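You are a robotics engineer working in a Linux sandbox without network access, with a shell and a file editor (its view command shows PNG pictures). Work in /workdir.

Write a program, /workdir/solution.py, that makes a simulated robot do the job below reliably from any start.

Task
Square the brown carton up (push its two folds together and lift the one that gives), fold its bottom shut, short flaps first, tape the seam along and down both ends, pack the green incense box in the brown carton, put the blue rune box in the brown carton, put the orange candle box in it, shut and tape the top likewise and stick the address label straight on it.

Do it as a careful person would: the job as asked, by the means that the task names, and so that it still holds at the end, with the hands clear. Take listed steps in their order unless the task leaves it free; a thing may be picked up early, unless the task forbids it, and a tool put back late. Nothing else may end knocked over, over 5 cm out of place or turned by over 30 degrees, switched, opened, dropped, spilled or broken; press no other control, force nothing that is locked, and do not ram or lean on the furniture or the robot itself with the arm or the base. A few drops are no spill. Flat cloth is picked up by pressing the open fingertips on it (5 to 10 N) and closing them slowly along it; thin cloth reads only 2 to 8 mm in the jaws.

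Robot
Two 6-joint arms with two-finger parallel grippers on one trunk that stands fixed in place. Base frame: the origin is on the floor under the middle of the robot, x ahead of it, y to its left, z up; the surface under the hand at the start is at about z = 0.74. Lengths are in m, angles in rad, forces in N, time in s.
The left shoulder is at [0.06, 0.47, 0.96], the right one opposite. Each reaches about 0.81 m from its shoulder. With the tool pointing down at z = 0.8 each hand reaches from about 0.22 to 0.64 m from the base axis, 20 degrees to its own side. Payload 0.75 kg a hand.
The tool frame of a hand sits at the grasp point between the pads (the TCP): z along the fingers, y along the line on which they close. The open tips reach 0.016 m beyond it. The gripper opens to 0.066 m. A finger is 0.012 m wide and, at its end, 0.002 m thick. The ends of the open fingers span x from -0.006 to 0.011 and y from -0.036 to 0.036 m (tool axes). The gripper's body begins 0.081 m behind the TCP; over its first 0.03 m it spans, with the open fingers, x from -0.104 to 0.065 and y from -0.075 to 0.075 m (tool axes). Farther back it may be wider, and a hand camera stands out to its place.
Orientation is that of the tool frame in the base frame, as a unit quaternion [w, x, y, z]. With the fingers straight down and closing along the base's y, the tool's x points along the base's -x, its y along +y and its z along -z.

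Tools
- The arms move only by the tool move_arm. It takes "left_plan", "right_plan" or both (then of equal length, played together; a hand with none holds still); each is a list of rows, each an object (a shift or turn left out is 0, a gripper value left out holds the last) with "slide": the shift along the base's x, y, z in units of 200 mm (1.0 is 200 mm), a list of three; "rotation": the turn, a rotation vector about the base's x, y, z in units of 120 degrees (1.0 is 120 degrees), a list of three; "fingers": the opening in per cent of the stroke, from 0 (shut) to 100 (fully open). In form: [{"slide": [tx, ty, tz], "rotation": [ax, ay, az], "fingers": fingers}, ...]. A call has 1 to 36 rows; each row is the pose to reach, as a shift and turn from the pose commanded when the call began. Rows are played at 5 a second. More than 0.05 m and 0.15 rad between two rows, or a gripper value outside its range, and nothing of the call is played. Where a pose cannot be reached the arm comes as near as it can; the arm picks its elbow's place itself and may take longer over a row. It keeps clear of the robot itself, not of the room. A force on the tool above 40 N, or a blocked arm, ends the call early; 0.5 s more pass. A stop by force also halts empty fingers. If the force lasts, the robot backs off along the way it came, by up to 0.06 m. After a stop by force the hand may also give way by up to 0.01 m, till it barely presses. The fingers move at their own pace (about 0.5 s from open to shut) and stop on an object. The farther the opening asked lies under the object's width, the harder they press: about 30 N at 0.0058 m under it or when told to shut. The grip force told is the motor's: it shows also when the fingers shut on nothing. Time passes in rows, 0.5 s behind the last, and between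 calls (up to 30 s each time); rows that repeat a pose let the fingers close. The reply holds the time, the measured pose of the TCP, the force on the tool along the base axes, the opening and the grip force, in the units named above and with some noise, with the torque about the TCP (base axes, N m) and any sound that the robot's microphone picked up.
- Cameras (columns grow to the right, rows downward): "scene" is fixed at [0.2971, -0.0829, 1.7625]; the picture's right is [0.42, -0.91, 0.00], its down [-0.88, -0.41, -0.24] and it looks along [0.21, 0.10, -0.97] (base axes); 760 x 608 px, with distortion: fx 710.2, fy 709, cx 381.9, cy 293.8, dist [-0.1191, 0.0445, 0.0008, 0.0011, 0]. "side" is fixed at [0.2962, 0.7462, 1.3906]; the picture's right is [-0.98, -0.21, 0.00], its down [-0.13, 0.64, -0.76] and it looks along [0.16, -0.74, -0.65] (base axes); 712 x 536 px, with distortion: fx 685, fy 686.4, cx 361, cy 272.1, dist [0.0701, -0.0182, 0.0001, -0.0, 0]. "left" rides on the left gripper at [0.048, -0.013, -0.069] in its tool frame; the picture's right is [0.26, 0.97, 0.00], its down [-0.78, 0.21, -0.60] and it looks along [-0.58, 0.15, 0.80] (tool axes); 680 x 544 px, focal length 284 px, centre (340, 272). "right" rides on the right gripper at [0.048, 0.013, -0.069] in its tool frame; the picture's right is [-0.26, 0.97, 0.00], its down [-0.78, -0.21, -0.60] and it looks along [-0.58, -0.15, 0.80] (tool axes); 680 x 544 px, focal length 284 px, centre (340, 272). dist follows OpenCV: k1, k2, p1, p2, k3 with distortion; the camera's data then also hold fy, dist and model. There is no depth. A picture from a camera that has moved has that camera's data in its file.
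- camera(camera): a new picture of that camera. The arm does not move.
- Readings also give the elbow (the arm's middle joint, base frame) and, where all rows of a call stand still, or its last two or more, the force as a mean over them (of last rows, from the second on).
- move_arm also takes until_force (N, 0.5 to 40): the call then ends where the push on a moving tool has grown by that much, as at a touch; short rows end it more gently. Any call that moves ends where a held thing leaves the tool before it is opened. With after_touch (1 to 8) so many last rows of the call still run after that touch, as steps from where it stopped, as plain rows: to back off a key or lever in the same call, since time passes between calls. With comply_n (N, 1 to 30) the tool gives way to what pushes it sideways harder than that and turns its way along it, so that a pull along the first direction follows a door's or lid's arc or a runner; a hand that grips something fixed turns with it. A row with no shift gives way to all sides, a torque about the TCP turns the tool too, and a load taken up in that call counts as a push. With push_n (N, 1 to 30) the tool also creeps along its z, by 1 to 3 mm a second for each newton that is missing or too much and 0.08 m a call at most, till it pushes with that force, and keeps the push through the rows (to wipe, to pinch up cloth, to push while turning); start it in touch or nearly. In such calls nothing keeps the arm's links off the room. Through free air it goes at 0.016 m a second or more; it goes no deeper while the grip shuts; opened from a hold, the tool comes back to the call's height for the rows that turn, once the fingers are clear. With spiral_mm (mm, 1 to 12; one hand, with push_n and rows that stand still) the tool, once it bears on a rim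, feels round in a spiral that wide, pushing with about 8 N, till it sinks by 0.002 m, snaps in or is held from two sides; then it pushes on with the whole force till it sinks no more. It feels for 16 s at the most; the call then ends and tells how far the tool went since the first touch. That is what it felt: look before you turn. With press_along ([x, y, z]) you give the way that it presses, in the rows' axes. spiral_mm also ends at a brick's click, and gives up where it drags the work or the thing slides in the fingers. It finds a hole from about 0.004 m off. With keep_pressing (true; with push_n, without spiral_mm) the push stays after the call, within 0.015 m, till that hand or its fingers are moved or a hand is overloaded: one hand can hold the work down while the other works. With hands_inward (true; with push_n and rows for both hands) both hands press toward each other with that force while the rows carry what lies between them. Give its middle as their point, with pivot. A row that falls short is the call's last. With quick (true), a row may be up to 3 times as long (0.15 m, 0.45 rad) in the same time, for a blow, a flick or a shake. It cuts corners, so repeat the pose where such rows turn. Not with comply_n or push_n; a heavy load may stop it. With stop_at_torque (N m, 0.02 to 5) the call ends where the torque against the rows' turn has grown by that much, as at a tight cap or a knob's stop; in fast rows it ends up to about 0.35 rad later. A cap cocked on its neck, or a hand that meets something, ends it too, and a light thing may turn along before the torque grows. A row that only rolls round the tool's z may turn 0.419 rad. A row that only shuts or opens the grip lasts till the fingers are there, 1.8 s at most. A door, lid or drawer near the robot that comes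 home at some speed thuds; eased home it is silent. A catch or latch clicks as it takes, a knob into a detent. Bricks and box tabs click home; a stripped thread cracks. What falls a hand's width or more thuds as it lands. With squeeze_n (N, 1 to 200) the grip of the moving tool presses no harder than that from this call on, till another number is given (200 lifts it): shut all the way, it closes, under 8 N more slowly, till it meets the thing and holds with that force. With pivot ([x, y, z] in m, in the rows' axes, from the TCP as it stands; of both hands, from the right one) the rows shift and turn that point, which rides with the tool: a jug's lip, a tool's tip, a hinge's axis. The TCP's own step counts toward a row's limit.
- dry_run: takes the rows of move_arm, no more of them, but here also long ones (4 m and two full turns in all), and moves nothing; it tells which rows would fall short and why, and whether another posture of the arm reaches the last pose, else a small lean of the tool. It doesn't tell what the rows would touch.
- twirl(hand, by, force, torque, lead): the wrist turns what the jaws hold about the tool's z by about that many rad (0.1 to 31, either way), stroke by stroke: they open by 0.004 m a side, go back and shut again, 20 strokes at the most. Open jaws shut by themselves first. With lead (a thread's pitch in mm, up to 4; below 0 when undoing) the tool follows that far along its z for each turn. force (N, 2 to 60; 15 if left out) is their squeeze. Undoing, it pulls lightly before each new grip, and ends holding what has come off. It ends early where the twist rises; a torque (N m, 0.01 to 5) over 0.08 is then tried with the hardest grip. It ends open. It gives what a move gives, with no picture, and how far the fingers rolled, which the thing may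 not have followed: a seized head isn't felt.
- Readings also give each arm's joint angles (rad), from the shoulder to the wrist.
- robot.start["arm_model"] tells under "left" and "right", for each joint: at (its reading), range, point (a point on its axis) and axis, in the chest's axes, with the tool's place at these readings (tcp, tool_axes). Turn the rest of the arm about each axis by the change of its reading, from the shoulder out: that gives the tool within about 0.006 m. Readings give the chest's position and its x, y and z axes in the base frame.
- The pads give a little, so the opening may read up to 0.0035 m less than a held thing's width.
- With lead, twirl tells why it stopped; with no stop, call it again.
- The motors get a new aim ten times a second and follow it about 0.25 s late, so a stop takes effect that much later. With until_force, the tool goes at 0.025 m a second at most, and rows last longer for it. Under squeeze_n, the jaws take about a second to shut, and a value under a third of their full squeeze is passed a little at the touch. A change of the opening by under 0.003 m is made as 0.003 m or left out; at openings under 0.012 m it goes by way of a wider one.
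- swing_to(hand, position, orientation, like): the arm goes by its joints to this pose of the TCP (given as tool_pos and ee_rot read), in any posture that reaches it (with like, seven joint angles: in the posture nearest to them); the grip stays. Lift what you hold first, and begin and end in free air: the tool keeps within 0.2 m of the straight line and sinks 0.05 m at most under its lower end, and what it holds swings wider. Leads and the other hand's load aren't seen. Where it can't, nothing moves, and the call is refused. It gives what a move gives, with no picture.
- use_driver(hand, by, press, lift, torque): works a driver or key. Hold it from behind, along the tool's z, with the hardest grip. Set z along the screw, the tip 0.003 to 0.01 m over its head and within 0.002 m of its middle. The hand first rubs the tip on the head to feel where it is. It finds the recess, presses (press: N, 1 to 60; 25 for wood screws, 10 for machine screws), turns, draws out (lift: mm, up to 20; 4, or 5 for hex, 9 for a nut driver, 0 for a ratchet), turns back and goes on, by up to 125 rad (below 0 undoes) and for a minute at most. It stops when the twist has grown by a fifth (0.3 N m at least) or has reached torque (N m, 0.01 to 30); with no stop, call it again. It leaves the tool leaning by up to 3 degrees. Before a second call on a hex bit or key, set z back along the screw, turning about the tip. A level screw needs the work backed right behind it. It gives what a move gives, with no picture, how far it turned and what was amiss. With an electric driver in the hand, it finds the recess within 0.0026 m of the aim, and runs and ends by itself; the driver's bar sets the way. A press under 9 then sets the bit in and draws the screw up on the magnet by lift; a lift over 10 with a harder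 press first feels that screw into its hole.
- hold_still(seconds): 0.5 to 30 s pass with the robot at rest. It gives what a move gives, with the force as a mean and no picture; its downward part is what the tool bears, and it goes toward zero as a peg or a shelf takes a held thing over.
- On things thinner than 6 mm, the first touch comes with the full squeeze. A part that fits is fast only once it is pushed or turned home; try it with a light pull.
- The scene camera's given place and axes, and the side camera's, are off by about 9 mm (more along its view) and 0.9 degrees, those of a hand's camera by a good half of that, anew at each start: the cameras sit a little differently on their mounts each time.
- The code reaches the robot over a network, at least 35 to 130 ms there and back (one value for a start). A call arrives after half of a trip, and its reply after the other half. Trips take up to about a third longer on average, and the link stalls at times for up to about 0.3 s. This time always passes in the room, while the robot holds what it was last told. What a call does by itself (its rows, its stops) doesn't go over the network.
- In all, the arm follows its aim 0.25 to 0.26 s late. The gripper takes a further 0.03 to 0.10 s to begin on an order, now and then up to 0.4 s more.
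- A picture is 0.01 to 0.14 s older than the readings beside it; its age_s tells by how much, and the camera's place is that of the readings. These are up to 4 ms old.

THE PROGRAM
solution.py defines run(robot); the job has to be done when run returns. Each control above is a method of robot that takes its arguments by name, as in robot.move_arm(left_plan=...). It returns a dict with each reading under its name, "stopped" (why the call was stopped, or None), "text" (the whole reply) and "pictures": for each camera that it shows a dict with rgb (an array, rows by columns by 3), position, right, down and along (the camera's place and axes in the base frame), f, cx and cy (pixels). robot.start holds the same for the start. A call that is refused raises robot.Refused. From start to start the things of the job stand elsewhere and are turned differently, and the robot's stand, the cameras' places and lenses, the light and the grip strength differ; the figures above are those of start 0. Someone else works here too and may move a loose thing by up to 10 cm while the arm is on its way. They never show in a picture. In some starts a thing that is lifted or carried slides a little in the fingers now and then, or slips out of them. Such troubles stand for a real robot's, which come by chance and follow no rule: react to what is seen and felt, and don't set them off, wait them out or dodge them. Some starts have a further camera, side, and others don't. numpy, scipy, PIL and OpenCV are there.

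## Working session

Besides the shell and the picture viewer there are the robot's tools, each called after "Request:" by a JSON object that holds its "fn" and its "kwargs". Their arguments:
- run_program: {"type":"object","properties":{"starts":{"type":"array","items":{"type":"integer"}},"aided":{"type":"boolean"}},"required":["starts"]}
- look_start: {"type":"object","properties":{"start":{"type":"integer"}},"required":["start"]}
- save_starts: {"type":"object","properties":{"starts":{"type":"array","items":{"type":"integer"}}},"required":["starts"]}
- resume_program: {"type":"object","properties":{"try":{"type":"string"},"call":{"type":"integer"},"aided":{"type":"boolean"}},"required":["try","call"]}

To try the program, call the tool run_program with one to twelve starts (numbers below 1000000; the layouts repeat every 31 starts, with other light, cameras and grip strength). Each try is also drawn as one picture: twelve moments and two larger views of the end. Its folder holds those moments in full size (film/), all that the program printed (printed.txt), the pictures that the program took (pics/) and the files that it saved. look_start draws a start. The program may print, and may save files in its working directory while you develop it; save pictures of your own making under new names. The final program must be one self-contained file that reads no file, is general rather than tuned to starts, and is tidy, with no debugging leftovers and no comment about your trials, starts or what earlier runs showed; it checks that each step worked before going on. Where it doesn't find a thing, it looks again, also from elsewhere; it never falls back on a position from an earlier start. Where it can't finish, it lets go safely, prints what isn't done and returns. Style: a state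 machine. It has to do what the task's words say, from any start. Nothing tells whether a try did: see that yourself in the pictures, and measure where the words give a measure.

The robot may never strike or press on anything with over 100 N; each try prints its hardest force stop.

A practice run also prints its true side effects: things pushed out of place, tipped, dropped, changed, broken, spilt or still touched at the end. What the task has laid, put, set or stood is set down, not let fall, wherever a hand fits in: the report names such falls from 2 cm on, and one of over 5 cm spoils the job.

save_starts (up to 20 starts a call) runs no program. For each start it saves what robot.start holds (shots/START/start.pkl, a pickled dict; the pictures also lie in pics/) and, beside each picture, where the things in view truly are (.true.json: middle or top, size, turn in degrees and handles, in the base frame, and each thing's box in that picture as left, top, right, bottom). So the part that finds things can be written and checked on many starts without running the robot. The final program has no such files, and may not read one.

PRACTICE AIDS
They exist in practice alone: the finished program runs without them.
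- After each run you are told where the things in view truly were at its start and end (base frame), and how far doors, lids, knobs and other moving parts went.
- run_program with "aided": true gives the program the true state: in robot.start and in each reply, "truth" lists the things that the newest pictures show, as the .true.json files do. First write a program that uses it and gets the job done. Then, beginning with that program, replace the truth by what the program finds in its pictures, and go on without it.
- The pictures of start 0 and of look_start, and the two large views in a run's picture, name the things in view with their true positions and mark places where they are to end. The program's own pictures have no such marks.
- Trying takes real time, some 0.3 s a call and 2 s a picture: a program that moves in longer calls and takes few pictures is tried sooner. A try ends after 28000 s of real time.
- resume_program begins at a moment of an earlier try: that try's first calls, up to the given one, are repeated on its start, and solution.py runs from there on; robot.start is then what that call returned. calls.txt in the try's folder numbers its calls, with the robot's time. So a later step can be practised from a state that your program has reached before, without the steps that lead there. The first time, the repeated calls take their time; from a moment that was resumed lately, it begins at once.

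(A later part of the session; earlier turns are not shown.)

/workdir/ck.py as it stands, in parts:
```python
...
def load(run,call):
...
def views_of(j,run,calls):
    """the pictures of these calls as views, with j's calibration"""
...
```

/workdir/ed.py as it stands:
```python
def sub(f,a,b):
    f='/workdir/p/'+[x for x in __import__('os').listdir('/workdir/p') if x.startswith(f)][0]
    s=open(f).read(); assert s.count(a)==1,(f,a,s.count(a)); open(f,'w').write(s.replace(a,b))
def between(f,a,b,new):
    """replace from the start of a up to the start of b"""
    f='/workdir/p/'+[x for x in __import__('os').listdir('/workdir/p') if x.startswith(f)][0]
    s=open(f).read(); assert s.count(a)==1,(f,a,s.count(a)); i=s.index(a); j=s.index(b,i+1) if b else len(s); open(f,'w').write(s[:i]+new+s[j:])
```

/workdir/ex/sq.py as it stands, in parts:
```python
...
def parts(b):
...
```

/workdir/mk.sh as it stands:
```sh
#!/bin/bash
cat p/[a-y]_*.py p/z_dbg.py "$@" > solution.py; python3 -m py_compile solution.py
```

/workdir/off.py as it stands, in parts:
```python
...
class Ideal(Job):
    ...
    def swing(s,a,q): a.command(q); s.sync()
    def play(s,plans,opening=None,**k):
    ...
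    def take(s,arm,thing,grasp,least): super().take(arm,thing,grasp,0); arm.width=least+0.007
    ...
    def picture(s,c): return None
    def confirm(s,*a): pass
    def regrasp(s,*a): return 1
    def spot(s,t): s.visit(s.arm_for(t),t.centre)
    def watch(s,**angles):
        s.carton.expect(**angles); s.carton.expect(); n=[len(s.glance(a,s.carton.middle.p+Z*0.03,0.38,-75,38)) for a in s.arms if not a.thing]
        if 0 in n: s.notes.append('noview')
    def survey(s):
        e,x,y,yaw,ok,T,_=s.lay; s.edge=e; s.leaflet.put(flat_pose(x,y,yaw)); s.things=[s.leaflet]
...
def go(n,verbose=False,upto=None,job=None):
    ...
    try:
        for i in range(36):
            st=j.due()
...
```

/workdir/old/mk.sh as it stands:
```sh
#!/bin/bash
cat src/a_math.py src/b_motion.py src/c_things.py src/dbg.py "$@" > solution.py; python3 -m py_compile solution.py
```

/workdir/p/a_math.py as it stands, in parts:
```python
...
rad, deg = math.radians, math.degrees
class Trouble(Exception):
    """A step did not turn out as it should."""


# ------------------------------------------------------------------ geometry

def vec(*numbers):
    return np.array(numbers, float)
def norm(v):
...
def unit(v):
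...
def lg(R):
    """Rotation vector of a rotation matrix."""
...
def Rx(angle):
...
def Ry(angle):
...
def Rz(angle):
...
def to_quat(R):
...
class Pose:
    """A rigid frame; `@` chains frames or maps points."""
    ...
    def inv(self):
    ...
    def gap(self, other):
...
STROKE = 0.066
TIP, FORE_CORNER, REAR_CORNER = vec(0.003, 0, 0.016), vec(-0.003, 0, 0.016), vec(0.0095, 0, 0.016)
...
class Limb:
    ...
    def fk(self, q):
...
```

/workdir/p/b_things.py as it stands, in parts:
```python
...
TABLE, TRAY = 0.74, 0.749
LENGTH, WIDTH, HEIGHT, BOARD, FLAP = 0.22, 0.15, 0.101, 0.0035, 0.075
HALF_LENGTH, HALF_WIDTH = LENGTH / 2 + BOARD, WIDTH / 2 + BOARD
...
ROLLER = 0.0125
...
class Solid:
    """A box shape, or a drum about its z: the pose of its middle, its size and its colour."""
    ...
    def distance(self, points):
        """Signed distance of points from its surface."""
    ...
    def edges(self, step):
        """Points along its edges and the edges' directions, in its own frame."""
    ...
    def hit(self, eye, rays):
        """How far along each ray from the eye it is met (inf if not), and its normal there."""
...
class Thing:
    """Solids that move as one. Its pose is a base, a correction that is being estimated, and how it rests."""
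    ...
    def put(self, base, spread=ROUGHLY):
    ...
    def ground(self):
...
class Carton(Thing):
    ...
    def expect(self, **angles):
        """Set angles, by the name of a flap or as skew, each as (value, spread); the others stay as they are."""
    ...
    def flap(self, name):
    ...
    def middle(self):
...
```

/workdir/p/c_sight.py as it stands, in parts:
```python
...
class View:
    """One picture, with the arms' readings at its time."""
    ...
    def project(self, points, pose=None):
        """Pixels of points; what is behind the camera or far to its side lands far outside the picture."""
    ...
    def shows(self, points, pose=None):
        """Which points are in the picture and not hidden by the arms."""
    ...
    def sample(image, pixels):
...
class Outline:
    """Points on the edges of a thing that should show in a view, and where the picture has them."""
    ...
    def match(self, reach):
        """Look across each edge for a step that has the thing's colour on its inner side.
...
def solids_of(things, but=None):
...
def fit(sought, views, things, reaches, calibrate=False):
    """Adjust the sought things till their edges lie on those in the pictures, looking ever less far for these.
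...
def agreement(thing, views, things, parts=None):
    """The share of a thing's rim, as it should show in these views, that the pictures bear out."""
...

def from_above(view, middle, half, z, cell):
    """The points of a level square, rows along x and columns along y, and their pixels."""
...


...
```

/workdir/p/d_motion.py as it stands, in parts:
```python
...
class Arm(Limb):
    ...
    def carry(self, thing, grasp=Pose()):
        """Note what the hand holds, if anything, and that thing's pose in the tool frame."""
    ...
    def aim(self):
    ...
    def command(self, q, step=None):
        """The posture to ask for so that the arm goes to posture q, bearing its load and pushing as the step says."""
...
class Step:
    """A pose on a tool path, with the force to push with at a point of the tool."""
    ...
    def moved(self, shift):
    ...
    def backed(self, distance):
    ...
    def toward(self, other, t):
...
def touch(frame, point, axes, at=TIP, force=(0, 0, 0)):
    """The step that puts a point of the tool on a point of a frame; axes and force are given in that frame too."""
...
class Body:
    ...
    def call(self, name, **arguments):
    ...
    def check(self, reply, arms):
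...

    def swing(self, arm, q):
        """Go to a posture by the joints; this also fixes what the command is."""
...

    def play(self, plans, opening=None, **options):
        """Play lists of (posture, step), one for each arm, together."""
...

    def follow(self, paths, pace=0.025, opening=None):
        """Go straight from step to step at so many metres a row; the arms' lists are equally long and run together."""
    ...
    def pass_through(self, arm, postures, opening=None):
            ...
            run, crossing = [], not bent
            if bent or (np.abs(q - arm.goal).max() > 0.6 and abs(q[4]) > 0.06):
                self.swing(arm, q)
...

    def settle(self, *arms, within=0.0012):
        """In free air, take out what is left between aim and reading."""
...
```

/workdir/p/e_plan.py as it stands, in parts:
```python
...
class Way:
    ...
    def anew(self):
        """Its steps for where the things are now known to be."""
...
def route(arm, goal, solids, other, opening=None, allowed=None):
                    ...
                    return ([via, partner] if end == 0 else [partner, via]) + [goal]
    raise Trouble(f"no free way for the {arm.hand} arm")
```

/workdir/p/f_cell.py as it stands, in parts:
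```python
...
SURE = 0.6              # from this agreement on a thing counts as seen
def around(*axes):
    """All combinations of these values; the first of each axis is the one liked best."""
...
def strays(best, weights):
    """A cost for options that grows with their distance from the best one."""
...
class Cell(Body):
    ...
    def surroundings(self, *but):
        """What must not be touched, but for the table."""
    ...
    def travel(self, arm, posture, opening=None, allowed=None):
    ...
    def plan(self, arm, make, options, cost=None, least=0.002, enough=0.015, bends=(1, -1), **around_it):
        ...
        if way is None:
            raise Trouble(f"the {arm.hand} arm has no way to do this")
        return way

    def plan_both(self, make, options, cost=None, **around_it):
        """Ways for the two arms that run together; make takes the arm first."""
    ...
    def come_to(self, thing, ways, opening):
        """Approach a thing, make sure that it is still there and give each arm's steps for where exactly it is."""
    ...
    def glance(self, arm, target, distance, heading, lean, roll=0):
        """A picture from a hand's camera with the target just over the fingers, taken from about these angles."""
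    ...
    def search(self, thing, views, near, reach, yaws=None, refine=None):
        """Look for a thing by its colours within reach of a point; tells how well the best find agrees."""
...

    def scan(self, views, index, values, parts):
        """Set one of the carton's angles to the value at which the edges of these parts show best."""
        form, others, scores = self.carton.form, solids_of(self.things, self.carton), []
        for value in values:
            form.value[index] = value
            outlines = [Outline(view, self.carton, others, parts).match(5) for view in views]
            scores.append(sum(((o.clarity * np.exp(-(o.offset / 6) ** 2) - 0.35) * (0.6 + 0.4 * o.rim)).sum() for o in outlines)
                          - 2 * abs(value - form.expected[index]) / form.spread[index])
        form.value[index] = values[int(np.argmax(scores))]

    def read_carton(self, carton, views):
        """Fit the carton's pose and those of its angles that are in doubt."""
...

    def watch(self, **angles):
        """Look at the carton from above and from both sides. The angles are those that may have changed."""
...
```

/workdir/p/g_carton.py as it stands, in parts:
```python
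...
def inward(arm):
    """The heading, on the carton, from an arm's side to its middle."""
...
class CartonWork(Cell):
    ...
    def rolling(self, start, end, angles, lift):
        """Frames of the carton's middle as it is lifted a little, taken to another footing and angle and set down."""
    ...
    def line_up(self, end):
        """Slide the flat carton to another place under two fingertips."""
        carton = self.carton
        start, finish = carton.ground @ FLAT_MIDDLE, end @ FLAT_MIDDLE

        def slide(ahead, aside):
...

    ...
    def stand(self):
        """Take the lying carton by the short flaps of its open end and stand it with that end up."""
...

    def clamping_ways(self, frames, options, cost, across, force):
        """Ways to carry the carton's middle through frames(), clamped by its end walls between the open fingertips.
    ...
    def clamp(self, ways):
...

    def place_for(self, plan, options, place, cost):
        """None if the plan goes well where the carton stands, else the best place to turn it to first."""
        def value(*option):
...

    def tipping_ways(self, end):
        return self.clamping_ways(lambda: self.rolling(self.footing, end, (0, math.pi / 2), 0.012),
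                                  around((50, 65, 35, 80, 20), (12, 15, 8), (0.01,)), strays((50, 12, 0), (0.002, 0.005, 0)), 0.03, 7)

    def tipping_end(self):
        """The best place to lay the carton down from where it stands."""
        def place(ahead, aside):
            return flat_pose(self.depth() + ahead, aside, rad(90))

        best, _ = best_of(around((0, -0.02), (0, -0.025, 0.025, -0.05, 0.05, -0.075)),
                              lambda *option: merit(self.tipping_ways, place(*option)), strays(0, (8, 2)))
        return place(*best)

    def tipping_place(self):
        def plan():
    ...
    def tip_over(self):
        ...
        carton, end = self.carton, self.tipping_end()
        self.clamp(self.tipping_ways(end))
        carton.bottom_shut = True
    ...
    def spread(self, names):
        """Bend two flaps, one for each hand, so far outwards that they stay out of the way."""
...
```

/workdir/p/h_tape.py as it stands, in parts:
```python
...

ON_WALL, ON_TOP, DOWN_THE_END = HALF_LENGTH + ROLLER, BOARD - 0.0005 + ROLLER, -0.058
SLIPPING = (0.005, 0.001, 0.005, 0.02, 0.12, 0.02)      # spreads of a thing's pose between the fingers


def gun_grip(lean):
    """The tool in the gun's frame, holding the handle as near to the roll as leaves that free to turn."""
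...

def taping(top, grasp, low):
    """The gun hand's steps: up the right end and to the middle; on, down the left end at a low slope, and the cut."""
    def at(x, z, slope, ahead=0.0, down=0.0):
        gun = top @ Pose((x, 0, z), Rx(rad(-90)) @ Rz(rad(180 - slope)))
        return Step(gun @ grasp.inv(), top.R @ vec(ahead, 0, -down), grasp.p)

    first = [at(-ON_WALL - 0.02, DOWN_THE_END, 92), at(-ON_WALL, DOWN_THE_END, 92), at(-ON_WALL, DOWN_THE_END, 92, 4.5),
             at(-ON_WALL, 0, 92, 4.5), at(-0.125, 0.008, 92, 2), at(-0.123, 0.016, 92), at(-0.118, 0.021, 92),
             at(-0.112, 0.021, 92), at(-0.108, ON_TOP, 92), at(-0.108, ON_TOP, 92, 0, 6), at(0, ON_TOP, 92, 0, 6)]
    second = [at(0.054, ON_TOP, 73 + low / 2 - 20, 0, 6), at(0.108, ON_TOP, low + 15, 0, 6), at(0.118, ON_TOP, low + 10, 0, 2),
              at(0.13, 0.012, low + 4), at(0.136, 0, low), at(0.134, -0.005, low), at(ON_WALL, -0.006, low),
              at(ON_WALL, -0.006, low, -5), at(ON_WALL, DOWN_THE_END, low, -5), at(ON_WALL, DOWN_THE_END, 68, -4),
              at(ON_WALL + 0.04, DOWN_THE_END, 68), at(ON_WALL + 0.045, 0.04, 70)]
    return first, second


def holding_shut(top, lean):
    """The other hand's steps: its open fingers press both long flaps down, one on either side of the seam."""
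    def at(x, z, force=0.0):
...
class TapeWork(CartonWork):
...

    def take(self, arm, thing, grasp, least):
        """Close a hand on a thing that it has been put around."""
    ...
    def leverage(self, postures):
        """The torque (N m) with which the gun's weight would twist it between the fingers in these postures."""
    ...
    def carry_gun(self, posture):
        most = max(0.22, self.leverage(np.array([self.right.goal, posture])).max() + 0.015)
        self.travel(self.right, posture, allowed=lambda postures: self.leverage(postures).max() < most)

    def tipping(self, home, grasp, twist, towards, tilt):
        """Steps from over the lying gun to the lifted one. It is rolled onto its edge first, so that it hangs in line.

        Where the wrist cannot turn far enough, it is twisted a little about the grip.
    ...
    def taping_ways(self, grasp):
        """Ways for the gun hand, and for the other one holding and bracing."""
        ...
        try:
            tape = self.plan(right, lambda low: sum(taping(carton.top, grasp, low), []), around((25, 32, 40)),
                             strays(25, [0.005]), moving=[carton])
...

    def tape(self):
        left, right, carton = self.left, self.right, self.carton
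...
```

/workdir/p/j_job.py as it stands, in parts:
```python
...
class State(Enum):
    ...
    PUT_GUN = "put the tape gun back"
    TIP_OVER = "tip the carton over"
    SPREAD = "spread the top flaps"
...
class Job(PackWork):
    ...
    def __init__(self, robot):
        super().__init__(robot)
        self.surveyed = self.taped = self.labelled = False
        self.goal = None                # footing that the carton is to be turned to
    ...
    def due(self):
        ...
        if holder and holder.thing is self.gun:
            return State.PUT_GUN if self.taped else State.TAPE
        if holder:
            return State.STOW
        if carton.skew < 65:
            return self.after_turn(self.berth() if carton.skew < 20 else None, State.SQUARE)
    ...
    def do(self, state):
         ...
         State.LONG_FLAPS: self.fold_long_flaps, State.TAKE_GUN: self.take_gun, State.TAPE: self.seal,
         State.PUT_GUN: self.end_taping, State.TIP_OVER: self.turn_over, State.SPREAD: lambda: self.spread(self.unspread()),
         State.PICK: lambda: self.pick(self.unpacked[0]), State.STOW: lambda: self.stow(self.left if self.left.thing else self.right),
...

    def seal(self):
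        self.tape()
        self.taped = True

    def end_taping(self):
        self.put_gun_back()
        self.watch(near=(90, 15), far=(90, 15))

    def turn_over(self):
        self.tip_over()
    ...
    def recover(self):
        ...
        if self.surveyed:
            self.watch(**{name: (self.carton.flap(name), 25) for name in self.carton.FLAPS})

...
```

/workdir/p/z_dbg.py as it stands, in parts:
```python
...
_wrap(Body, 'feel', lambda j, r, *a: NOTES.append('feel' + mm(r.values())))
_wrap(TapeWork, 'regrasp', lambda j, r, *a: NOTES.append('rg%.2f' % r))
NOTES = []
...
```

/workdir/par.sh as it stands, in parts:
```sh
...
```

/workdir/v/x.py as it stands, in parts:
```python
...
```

```bash
cd /workdir; cat > v/e.py <<'E'
exec(open('/workdir/ed.py').read())
between('d_','    def swing(self','    def play(self','''    def swing(self, arm, q, halvings=2):
        """Go to a posture by the joints, in shorter swings if need be; this also fixes what the command is."""
        start, asked = arm.goal, arm.command(q)
        pose = arm.told.fk(asked)
        try:
            reply = self.call("swing_to", hand=arm.hand, position=pose.p.tolist(), orientation=to_quat(pose.R),
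                              like=np.insert(asked, 2, 0).tolist())
        except Trouble:
            arm.goal = start
            if not halvings:
                raise
            for posture in ((start + q) / 2, q):
                self.swing(arm, posture, halvings - 1)
        else:
            arm.asked, arm.sent = asked, pose
            self.check(reply, [arm])

''')
sub('d_','np.abs(q - arm.goal).max() > 0.6 and','np.abs(q - arm.goal).max() > 0.45 and')
sub('c_','def from_above(','''def showing(thing, views, things, parts=None):
    """A score for comparing guesses: it grows with each edge point that is found and falls with each that is not."""
    outlines = [Outline(view, thing, solids_of(things, thing), parts).match(5) for view in views]
    return sum(((o.clarity * np.exp(-(o.offset / 6) ** 2) - 0.35) * (0.6 + 0.4 * o.rim)).sum() for o in outlines)


def from_above(''')
between('f_','    def scan(self','    def read_carton','''    def scan(self, views, index, values, parts):
        """Set one of the carton's angles to the value at which the edges of these parts show best."""
        form = self.carton.form

        def score(value):
            form.value[index] = value
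            return showing(self.carton, views, self.things, parts) - 2 * abs(value - form.expected[index]) / form.spread[index]

        form.value[index] = max(values, key=score)

''')
between('f_','    def watch(self',None,'''    def look_round(self):
        """Pictures of the carton from above and from both sides."""
        views = [view for arm in self.arms for view in self.glance(arm, self.carton.middle.p + Z * 0.03, 0.38, -75, 38)]
        return [self.picture(self.scene)] + views

    def locate(self, views, **angles):
        """Find the carton in pictures, of its angles these being in doubt; tells how well the pictures then agree."""
        carton, before = self.carton, self.carton.ground
        carton.expect(**angles)
        share = self.read_carton(carton, views)
        if share < 0.72:
            kept = carton.ground, carton.form.value.copy()
            carton.form.value = carton.form.expected.copy()
            carton.put(before)
            found = self.search(carton, views, carton.centre, 0.16, before.yaw + np.radians(np.r_[-80:81:8]), self.read_carton)
            if found < share:
                carton.put(kept[0])
                carton.form.value = kept[1]
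            share = max(share, found)
        carton.expect()
        return share

    def watch(self, **angles):
        """Look at the carton after working on it."""
        views = self.look_round()
        if self.locate(views, **angles) < SURE:
            raise Trouble("the carton is not as expected")
        return views
''')
between('g_','    def clamping_ways','    def place_for','''    def swept_room(self, footings):
        """How far the foot of the standing carton stays from everything else at these places."""
        rim = Solid(Z * (TABLE + 0.005), (2 * HALF_LENGTH, 2 * HALF_WIDTH, 0))
        points = np.vstack([footing @ rim.pose @ rim.edges(0.02)[0] for footing in footings])
        return min(solid.distance(points).min() for solid in self.surroundings(self.carton))

    def turning_ways(self, end):
        """Ways to slide the standing carton to a footing with two opposite corners caught between the open fingers."""
        def footings():
            return [self.footing.toward(end, t) for t in np.linspace(0, 1, 7)]

        def make(arm, swivel, lean):
            corner, heading = vec(HALF_LENGTH, -HALF_WIDTH, 0) * arm.side, inward(arm) - 45
            point = corner + Rz(rad(heading - swivel)) @ X * STROKE / 2 + Z * (TABLE + self.carton.foot + 0.02)
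            steps = [touch(footing, point, aim(heading + swivel, lean), FORE_CORNER, -unit(corner) * 2.5)
                     for footing in footings()]
            return ([steps[0].backed(0.04), steps[0].backed(0.004)] + steps
                    + [steps[-1], steps[-1].backed(0.004), steps[-1].backed(0.04)])

        if self.swept_room(footings()[2:]) < min(0.004, self.swept_room([self.footing])):
            raise Trouble("there is no room to turn the carton")
        return self.plan_both(make, around((0, 12, -12, 22, -22), (45, 35, 55, 27)), strays((0, 45), (0.003, 0.002)),
                              moving=[self.carton], opening=STROKE)

    def handle(self, ways):
        """Close in on the carton with both open hands and move it."""
        paths = self.come_to(self.carton, ways, STROKE)
        self.follow({arm: steps[1:3] for arm, steps in paths.items()}, 0.006)
        self.follow({arm: steps[3:] for arm, steps in paths.items()}, 0.008)

    def turn(self, end):
        self.handle(self.turning_ways(end))
        self.carton.put(end)
        return self.watch()

''')
between('g_','    def tipping_ways','    def tipping_end','''    def tipping_ways(self, end):
        """Ways to lay the carton down, clamped by its end walls between the open fingertips, which stand nearly square to them."""
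        def make(arm, azimuth, slant):
            axes = Rx(-rad(azimuth)) @ aim(inward(arm), 90 - slant)
            point = vec(arm.side * HALF_LENGTH, 0.03, min(0.01, 0.038 - 0.0345 * math.sin(rad(azimuth))))
            frames = self.rolling(self.footing, end, (0, math.pi / 2), 0.012)
            steps = [touch(frame, point, axes, FORE_CORNER, -X * arm.side * 7) for frame in frames]
            first, last = frames[0].R @ X * arm.side, frames[-1].R @ X * arm.side
            return [steps[0].moved(first * 0.016), steps[0].moved(0)] + steps + [steps[-1].moved(0), steps[-1].moved(last * 0.016)]

        return self.plan_both(make, around((50, 65, 35, 80, 20), (12, 15, 8)), strays((50, 12), (0.002, 0.005)),
                              moving=[self.carton], opening=STROKE)

''')
sub('g_','self.clamp(self.tipping_ways(end))','self.handle(self.tipping_ways(end))')

between('h_','ON_WALL, ON_TOP','def gun_grip','''ON_WALL, ON_TOP, DOWN_THE_END = HALF_LENGTH + ROLLER, BOARD - 0.0005 + ROLLER, -0.058
SLIPPING = (0.008, 0.003, 0.008, 0.025, 0.07, 0.025)    # spreads of a thing's pose between the fingers


''')
between('h_','def taping(top','def holding_shut','''def taping(top, grasp, low):
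    """The gun hand's steps, in stages: up the right end, along the seam, down the left end at a low slope, and the cut."""
    def at(x, z, slope=92, ahead=0.0, down=0.0):
        gun = top @ Pose((x, 0, z), Rx(rad(-90)) @ Rz(rad(180 - slope)))
        return Step(gun @ grasp.inv(), top.R @ vec(ahead, 0, -down), grasp.p)

    return {"poise": [at(-ON_WALL - 0.025, 0.025)], "lower": [at(-ON_WALL - 0.02, DOWN_THE_END)],
            "climb": [at(-ON_WALL, DOWN_THE_END), at(-ON_WALL, DOWN_THE_END, 92, 4.5), at(-ON_WALL, 0, 92, 4.5)],
            "land": [at(-ON_WALL, 0.008, 92, 1.5), at(-ON_WALL, 0.022), at(-0.119, 0.028), at(-0.106, 0.028),
                     at(-0.103, ON_TOP), at(-0.103, ON_TOP, 92, 0, 8)],
            "begin": [at(-0.098, ON_TOP, 92, 0, 10), at(0, ON_TOP, 92, 0, 10)],
            "go on": [at(0.054, ON_TOP, 53 + low / 2, 0, 9), at(0.108, ON_TOP, low + 15, 0, 8), at(0.118, ON_TOP, low + 10, 0, 2),
                      at(0.132, 0.014, low + 4), at(0.139, 0.002, low), at(0.136, -0.006, low)],
            "descend": [at(ON_WALL, -0.006, low), at(ON_WALL, -0.006, low, -5), at(ON_WALL, DOWN_THE_END, low, -5)],
            "cut": [at(ON_WALL, DOWN_THE_END, 68, -4), at(ON_WALL + 0.04, DOWN_THE_END, 68), at(ON_WALL + 0.045, 0.05, 70)]}


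''')
between('h_','    def regrasp','    def take(self','''    def regrasp(self, arm, views, pivots=(0,)):
        """Learn from pictures how the thing in a hand lies, pivoted between the pads by about one of these angles."""
        held, pin = Thing(arm.thing.name, arm.thing.parts, arm.grasp), Pose((0.003, 0, -0.024))

        def score(pivot):
            held.put(arm.pose @ pin @ Pose(R=Ry(rad(pivot))) @ pin.inv(), SLIPPING)
            return showing(held, views, self.things)

        score(max(pivots, key=score))
        fit([held], views, self.things, (12, 8, 4, 2))
        share = agreement(held, views, self.things)
        if share > SURE * 0.8:
            arm.carry(arm.thing, arm.pose.inv() @ held.pose)
        return share > SURE * 0.8

''')
sub('h_','''        self.travel(self.right, posture, allowed=lambda postures: self.leverage(postures).max() < most)
''','''        try:
            self.travel(self.right, posture, allowed=lambda postures: self.leverage(postures).max() < most)
        except NoWay:
            self.travel(self.right, posture)
''')
sub('a_','''    """A step did not turn out as it should."""
''','''    """A step did not turn out as it should."""


class NoWay(Trouble):
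    """No way was found to do a step; nothing has moved."""
''')
sub('e_','raise Trouble(f"no free way','raise NoWay(f"no free way')
sub('f_','raise Trouble(f"the {arm.hand} arm has no way','raise NoWay(f"the {arm.hand} arm has no way')
sub('h_','lambda low: sum(taping(carton.top, grasp, low), [])','lambda low: sum(taping(carton.top, grasp, low).values(), [])')
between('h_','    def tape(self',None,'''    def poise_gun(self):
        """Hang the gun beside the seam's end. It pivots between the pads as it is carried, so look how it hangs."""
        left, right = self.left, self.right
        for pivots in (np.r_[-30:31:3], np.r_[-6:7:3], (0,)):
            self.carry_gun(self.taping_ways(right.grasp)["tape"].postures[0])
            self.settle(right)
            before, roll = right.grasp, right.pose @ right.grasp @ self.gun.parts[1].pose.p
            views = self.glance(left, roll, 0.27, deg(self.carton.ground.yaw) - 215, 55) + [self.picture(self.scene)]
            if not self.regrasp(right, views, pivots):
                raise Trouble("the tape gun is not to be made out in the hand")
            if before.gap(right.grasp)[0] < 0.008:
                break

    def tape(self):
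        left, right, carton = self.left, self.right, self.carton
        self.poise_gun()
        tape, hold, brace = self.taping_ways(right.grasp).values()
        holds = self.come_to(carton, {left: hold}, STROKE)[left]
        stages, braces = taping(carton.top, right.grasp, *tape.option), brace.anew()
        self.follow({left: holds[1:3]}, 0.006)
        carton.expect(**{name: (90, 0) for name in carton.FLAPS})
        self.follow({right: stages["poise"] + stages["lower"]}, 0.015)
        self.settle(right)
        for name in ("climb", "land"):
            self.follow({right: stages[name]}, 0.007)
        level = np.clip((right.pose @ right.grasp.p - right.aim @ right.grasp.p)[2], -0.006, 0.01)
        stages = taping(carton.top.moved(Z * level), right.grasp, *tape.option)
        self.follow({right: stages["begin"]}, 0.007)
        self.follow({left: holds[3:]}, opening=0)
        self.travel(left, brace.postures[0], 0)
        self.follow({left: braces[1:3]}, 0.008)
        for name in ("go on", "descend", "cut"):
            self.follow({right: stages[name]}, 0.007)
        self.follow({left: braces[3:]}, 0.01)

    def tape_shows(self, views):
        """For points along the seam and down both ends: 1 if there is tape on both sides, 0 if not, nan if unseen."""
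        top, solids = self.carton.top, solids_of(self.things)
        places = [(x, BOARD, Z) for x in np.linspace(-0.1, 0.1, 17)]
        places += [(end * HALF_LENGTH, z, end * X) for end in (1, -1) for z in (-0.01, -0.02, -0.03)]
        points = top @ np.array([[(x, y, z) for y in (-0.007, 0.007, -0.062, 0.062)] for x, z, _ in places])
        normals, votes = np.array([top.R @ normal for *_, normal in places]), []
        for view in views:
            rays = (points - view.pose.p).reshape(-1, 3)
            depth = np.min([solid.hit(view.pose.p, unit(rays))[0] for solid in solids], axis=0)
            seen = view.shows(points) & (depth > np.linalg.norm(rays, axis=1) - 0.012).reshape(-1, 4)
            strength = View.sample(view.strength, view.project(points))
            card = np.median(strength[:, 2:][seen[:, 2:]]) if seen[:, 2:].any() else np.nan
            seen = seen[:, :2].all(1) & ((unit(view.pose.p - points[:, 0]) * normals).sum(1) > 0.25)
            votes.append(np.where(seen, strength[:, :2].min(1) - card, np.nan))
        return np.fmax.reduce(votes)
''')
E
python3 v/e.py; cat > t16.py <<'E'
exec(open('/workdir/ck.py').read())
j=load('071_start33',232); V=views_of(j,'071_start33',[229,231,232]); print([v.file for v in V])
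print(j.locate(V,**{n:(90,0) for n in j.carton.FLAPS}))
for v in V: print(j.tape_shows([v]).round(2))
E
python3 t16.py; ./par.sh off.py 2>&1 | tail -40
```

```text
['/workdir/runs/071_start33/pics/263_left.png', '/workdir/runs/071_start33/pics/265_right.png', '/workdir/runs/071_start33/pics/266_scene.png']
0.8473209489795297
[ 0.54  0.62  0.61  0.65  0.05 -0.02 -0.    0.33  0.6   0.58  0.58  0.58  0.55  0.59  0.58  0.57  0.56  0.64  0.61  0.6    nan   nan   nan]
[ 0.51  0.51  0.54  0.55  0.01  0.   -0.01  0.47  0.53  0.53  0.52  0.52  0.5   0.51  0.5   0.5   0.49   nan   nan   nan   nan   nan   nan]
[ 0.37  0.37  0.37  0.37  0.01  0.   -0.    0.28  0.37  0.36  0.37  0.36  0.36  0.36  0.38  0.37  0.37   nan   nan   nan   nan   nan   nan]
0 DONE 28 19s set()
2 DONE 27 16s set()
4 DONE 28 29s set()
6 DONE 27 17s set()
8 DONE 28 16s set()
10 DONE 28 51s set()
12 DONE 28 53s set()
14 DONE 28 23s set()
16 DONE 28 26s set()
18 DONE 28 51s set()
20 DONE 28 17s set()
22 DONE 28 33s set()
24 FAIL 27 LABEL the left arm has no way to do this ['finish:104', 'label:93', 'plan:48', 'plan:62']
   (40, 90) bend 1 ease -0.79 at 6.0/7 lo2 room -1000 at 0.0 
26 DONE 28 31s set()
28 DONE 28 29s set()
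30 DONE 28 26s set()
1 DONE 28 17s set()
3 DONE 28 16s set()
5 FAIL 8 TAPE no free way for the right arm ['poise_gun:200', 'carry_gun:93', 'travel:46', 'route:116']
7 FAIL 27 LABEL the left arm has no way to do this ['finish:104', 'label:93', 'plan:48', 'plan:62']
   (40, 90) bend 1 ease -0.94 at 6.0/7 lo2 room -1000 at 0.0 
9 FAIL 26 LABEL the left arm has no way to do this ['finish:104', 'label:93', 'plan:48', 'plan:62']
   (40, -90) bend 1 ease -0.33 at 6.0/7 lo2 room -1000 at 0.0 
11 DONE 28 20s set()
13 DONE 28 22s set()
15 DONE 28 51s set()
17 DONE 28 16s set()
19 FAIL 27 LABEL the left arm has no way to do this ['finish:104', 'label:93', 'plan:48', 'plan:62']
   (40, -90) bend 1 ease -1.43 at 6.0/7 lo2 room -1000 at 0.0 
21 FAIL 27 LABEL the left arm has no way to do this ['finish:104', 'label:93', 'plan:48', 'plan:62']
   (40, 90) bend 1 ease -0.95 at 6.0/7 lo2 room -1000 at 0.0 
23 DONE 28 30s set()
25 DONE 28 34s set()
27 DONE 28 33s set()
29 DONE 28 33s set()
```

```bash
cd /workdir; cat > v/e.py <<'E'
exec(open('/workdir/ed.py').read())
between('h_','    def tape_shows',None,'''    def tape_shows(self, views):
        """For points along the seam and down both ends: how much stronger than the card's their colour is (nan: unseen)."""
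        top, solids = self.carton.top, solids_of(self.things)
        places = [(x, BOARD, Z) for x in np.linspace(-0.1, 0.1, 17)]
        places += [(end * HALF_LENGTH, z, end * X) for end in (1, -1) for z in (-0.01, -0.022, -0.034)]
        points = top @ np.array([[(x, y, z) for y in (-0.007, 0.007, -0.062, 0.062)] for x, z, _ in places])
        normals, votes = np.array([top.R @ normal for *_, normal in places]), []
        for view in views:
            rays = (points - view.pose.p).reshape(-1, 3)
            depth = np.min([solid.hit(view.pose.p, unit(rays))[0] for solid in solids], axis=0)
            seen = view.shows(points) & (depth > np.linalg.norm(rays, axis=1) - 0.012).reshape(-1, 4)
            strength = View.sample(view.strength, view.project(points))
            card = np.median(strength[:, 2:][seen[:, 2:]]) if seen[:, 2:].any() else np.nan
            seen = seen[:, :2].all(1) & ((unit(view.pose.p - points[:, 0]) * normals).sum(1) > 0.25)
            votes.append(np.where(seen, strength[:, :2].min(1) - card, np.nan))
        return np.fmax.reduce(votes)

    def seam_is_taped(self):
        """Look whether tape covers the whole seam and runs down both ends, and how the long flaps stand."""
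        carton = self.carton
        views = self.look_round()
        views += self.glance(self.right, carton.top @ (-X * HALF_LENGTH), 0.24, 45 - deg(carton.ground.yaw), 38)
        share = self.locate(views, **{name: (90, 0) for name in carton.FLAPS})
        strength = self.tape_shows(views)
        if share < SURE or (strength > TAPE_SHOWS).mean() < 0.3:
            if self.locate(views, near=(60, 20), far=(60, 20)) < SURE:
                raise Trouble("the carton is not as expected")
            return False
        return not (strength < TAPE_SHOWS).any()
''')
sub('h_','SLIPPING = (','TAPE_SHOWS = 0.18                                       # by so much tape is stronger in colour than card\nSLIPPING = (')
sub('j_','''    TIP_OVER =''','''    INSPECT = "inspect the tape"
    TIP_OVER =''')
sub('j_','self.surveyed = self.taped = self.labelled = False','self.surveyed = self.tape_laid = self.taped = self.labelled = False')
sub('j_','State.PUT_GUN if self.taped else','State.PUT_GUN if self.tape_laid else')
sub('j_','''        if carton.skew < 65:''','''        if self.tape_laid:
            return State.INSPECT
        if carton.skew < 65:''')
sub('j_','State.PUT_GUN: self.end_taping,','State.PUT_GUN: self.put_gun_back, State.INSPECT: self.inspect,')
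between('j_','    def seal','    def turn_over','''    def seal(self):
        self.tape()
        self.tape_laid = True

    def inspect(self):
        self.taped, self.tape_laid = self.seam_is_taped(), False

''')
sub('j_','''            self.watch(**{name: (self.carton.flap(name), 25) for name in self.carton.FLAPS})''','''            carton = self.carton
            hidden = carton.FLAPS if self.taped or self.tape_laid else carton.FLAPS[:2] * int(min(carton.form.value[3:]) > 35)
            self.watch(**{name: (carton.flap(name), 25) for name in carton.FLAPS if name not in hidden})''')
s=open('p/g_carton.py').read(); s=''.join(l for l in s.splitlines(True) if "log('" not in l); open('p/g_carton.py','w').write(s)
sub('z_',"_wrap(TapeWork, 'regrasp', lambda j, r, *a: NOTES.append('rg%.2f' % r))",'''_agree = agreement
def agreement(*a):
    r = _agree(*a); AG[:] = [r]; return r
AG = [0]
def gun_error(j):
    t, c = TRUTH.get('red tape gun'), true_carton(3)
    if j.right.thing is not j.gun or 'red tape gun' not in LIVE or not c: return ''
    M = j.carton.middle.inv() @ j.right.pose @ j.right.grasp; P = c[0].inv()
    if j.carton.bottom_shut: P = Pose(R=Rx(math.pi)) @ P
    dc, dh = M @ vec(-0.141, 0.05, 0) - P @ vec(*t['centre']), M @ vec(-0.235, 0.032, 0) - P @ vec(*t['handles'][0]); return mm(dc + (dc - dh) * 1.5)
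_wrap(TapeWork, 'regrasp', lambda j, r, a, *k: NOTES.append('rg%.2f/%.0f' % (AG[0], deg(lg(a.grasp.R @ Rx(math.pi))[1])) + gun_error(j)))
_wrap(TapeWork, 'tape_shows', lambda j, r, *a: NOTES.append(''.join('?' if x != x else '#' if x > TAPE_SHOWS else '.' for x in r)))''')
s=open('off.py').read()
s=s.replace("    def regrasp(s,*a): return 1\n","    def regrasp(s,*a): return 1\n    def seam_is_taped(s):\n        c=s.carton; s.watch()\n        if not s.glance(s.right, c.top @ (-X * HALF_LENGTH), 0.24, 45 - deg(c.ground.yaw), 38): s.notes.append('noend')\n        return True\n").replace('range(36)','range(40)')
open('off.py','w').write(s)
E
python3 v/e.py; python3 off.py 6 | cut -c1-220;  python3 off.py 5 | tail -3 | cut -c1-220; echo "OPT['stop']=lambda j,s: j.visits[State.RECOVER]>2" > v/x.py; ./mk.sh v/x.py
```

```text
SURVEY 0.0s [] []
SQUARE 0.2s [('l', (25, -0.015), 0.28, 28), ('r', (25, -0.015), 0.11, 28), ('l', (), 0.3, 20), ('r', (), 0.51, 40)] []
STAND 0.6s [('l', (25, -0.015), 0.29, 28), ('r', (25, -0.015), 0.26, 28)] []
SHORT_FLAPS 0.1s [('l', (0, 78), 0.62, 40), ('r', (0, 78), 0.62, 40)] []
LONG_FLAPS 0.1s [('r', (60,), 0.54, 40), ('l', (0, 0), 0.31, 40), ('l', (175, 48), 0.32, 40), ('r', (-25, 40), 0.22, 40)] []
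TURN 0.1s [('l', (12, 35), 0.23, 40), ('r', (0, 27), 0.34, 40)] []
TAKE_GUN 0.2s [('gun', (0, -8, -105, 45), 0.2, 40)] []
TAPE 0.3s [('l', (135, 58), 0.36, 40), ('r', (25,), 0.27, 40), ('l', (50,), 0.38, 40), ('l', (135, 58), 0.36, 40)] []
PUT_GUN 0.2s [('gun', (0, -8, -105, 45), 0.2, 40)] []
INSPECT 0.0s [] []
TURN 0.1s [('l', (12, 35), 0.23, 40), ('r', (0, 27), 0.34, 40)] []
TIP_OVER 0.2s [('l', (50, 12), 0.32, 29), ('r', (50, 12), 0.32, 40), ('l', (50, 12), 0.32, 29), ('r', (50, 12), 0.32, 40)] []
STAND 0.7s [('l', (25, -0.015), 0.31, 28), ('r', (25, -0.015), 0.3, 28)] []
SPREAD 0.0s [('l', (20, 40), 0.27, 40), ('r', (0, 40), 0.24, 40)] []
SPREAD 0.1s [('l', (0, 5), 0.6, 40), ('r', (-20, 15), 0.63, 15)] []
PICK 5.5s [('l', (0, 0, 30, 0, 0), 0.47, 24)] []
STOW 0.3s [] []
PICK 4.6s [('r', (0, 0, 0, 0, 0), 0.48, 22)] []
STOW 0.1s [] []
PICK 1.4s [('r', (90, 0, 20, 0, 0), 0.22, 40)] []
STOW 0.0s [] []
SHORT_FLAPS 0.1s [('l', (0, 45), 0.5, 40), ('r', (0, 45), 0.5, 40)] []
LONG_FLAPS 0.1s [('r', (60,), 0.34, 40), ('l', (0, 0), 0.34, 40), ('l', (175, 48), 0.17, 40), ('r', (-10, 50), 0.25, 40)] []
TURN 0.1s [('l', (0, 27), 0.19, 40), ('r', (0, 55), 0.33, 40)] []
TAKE_GUN 0.1s [('gun', (0, 0, -105, 45), 0.2, 40)] []
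TAPE 0.3s [('l', (135, 58), 0.31, 40), ('r', (40,), 0.34, 34), ('l', (50,), 0.29, 40), ('l', (135, 58), 0.31, 40)] []
PUT_GUN 0.2s [('gun', (0, 0, -105, 45), 0.2, 40)] []
INSPECT 0.0s [] []
LABEL 0.1s [('l', (30, 90), 0.4, 40), ('l', (180, 1), 0.38, 22), ('r', (150, 45), 0.41, 28)] []
6 DONE 29 17s set()
TURN 0.1s [('l', (12, 35), 0.23, 40), ('r', (0, 27), 0.34, 40)] []
TAKE_GUN 0.0s [('gun', (0, 0, -80, 60), 0.22, 40)] []
5 FAIL 8 TAPE no free way for the right arm ['poise_gun:201', 'carry_gun:94', 'travel:46', 'route:116']
```

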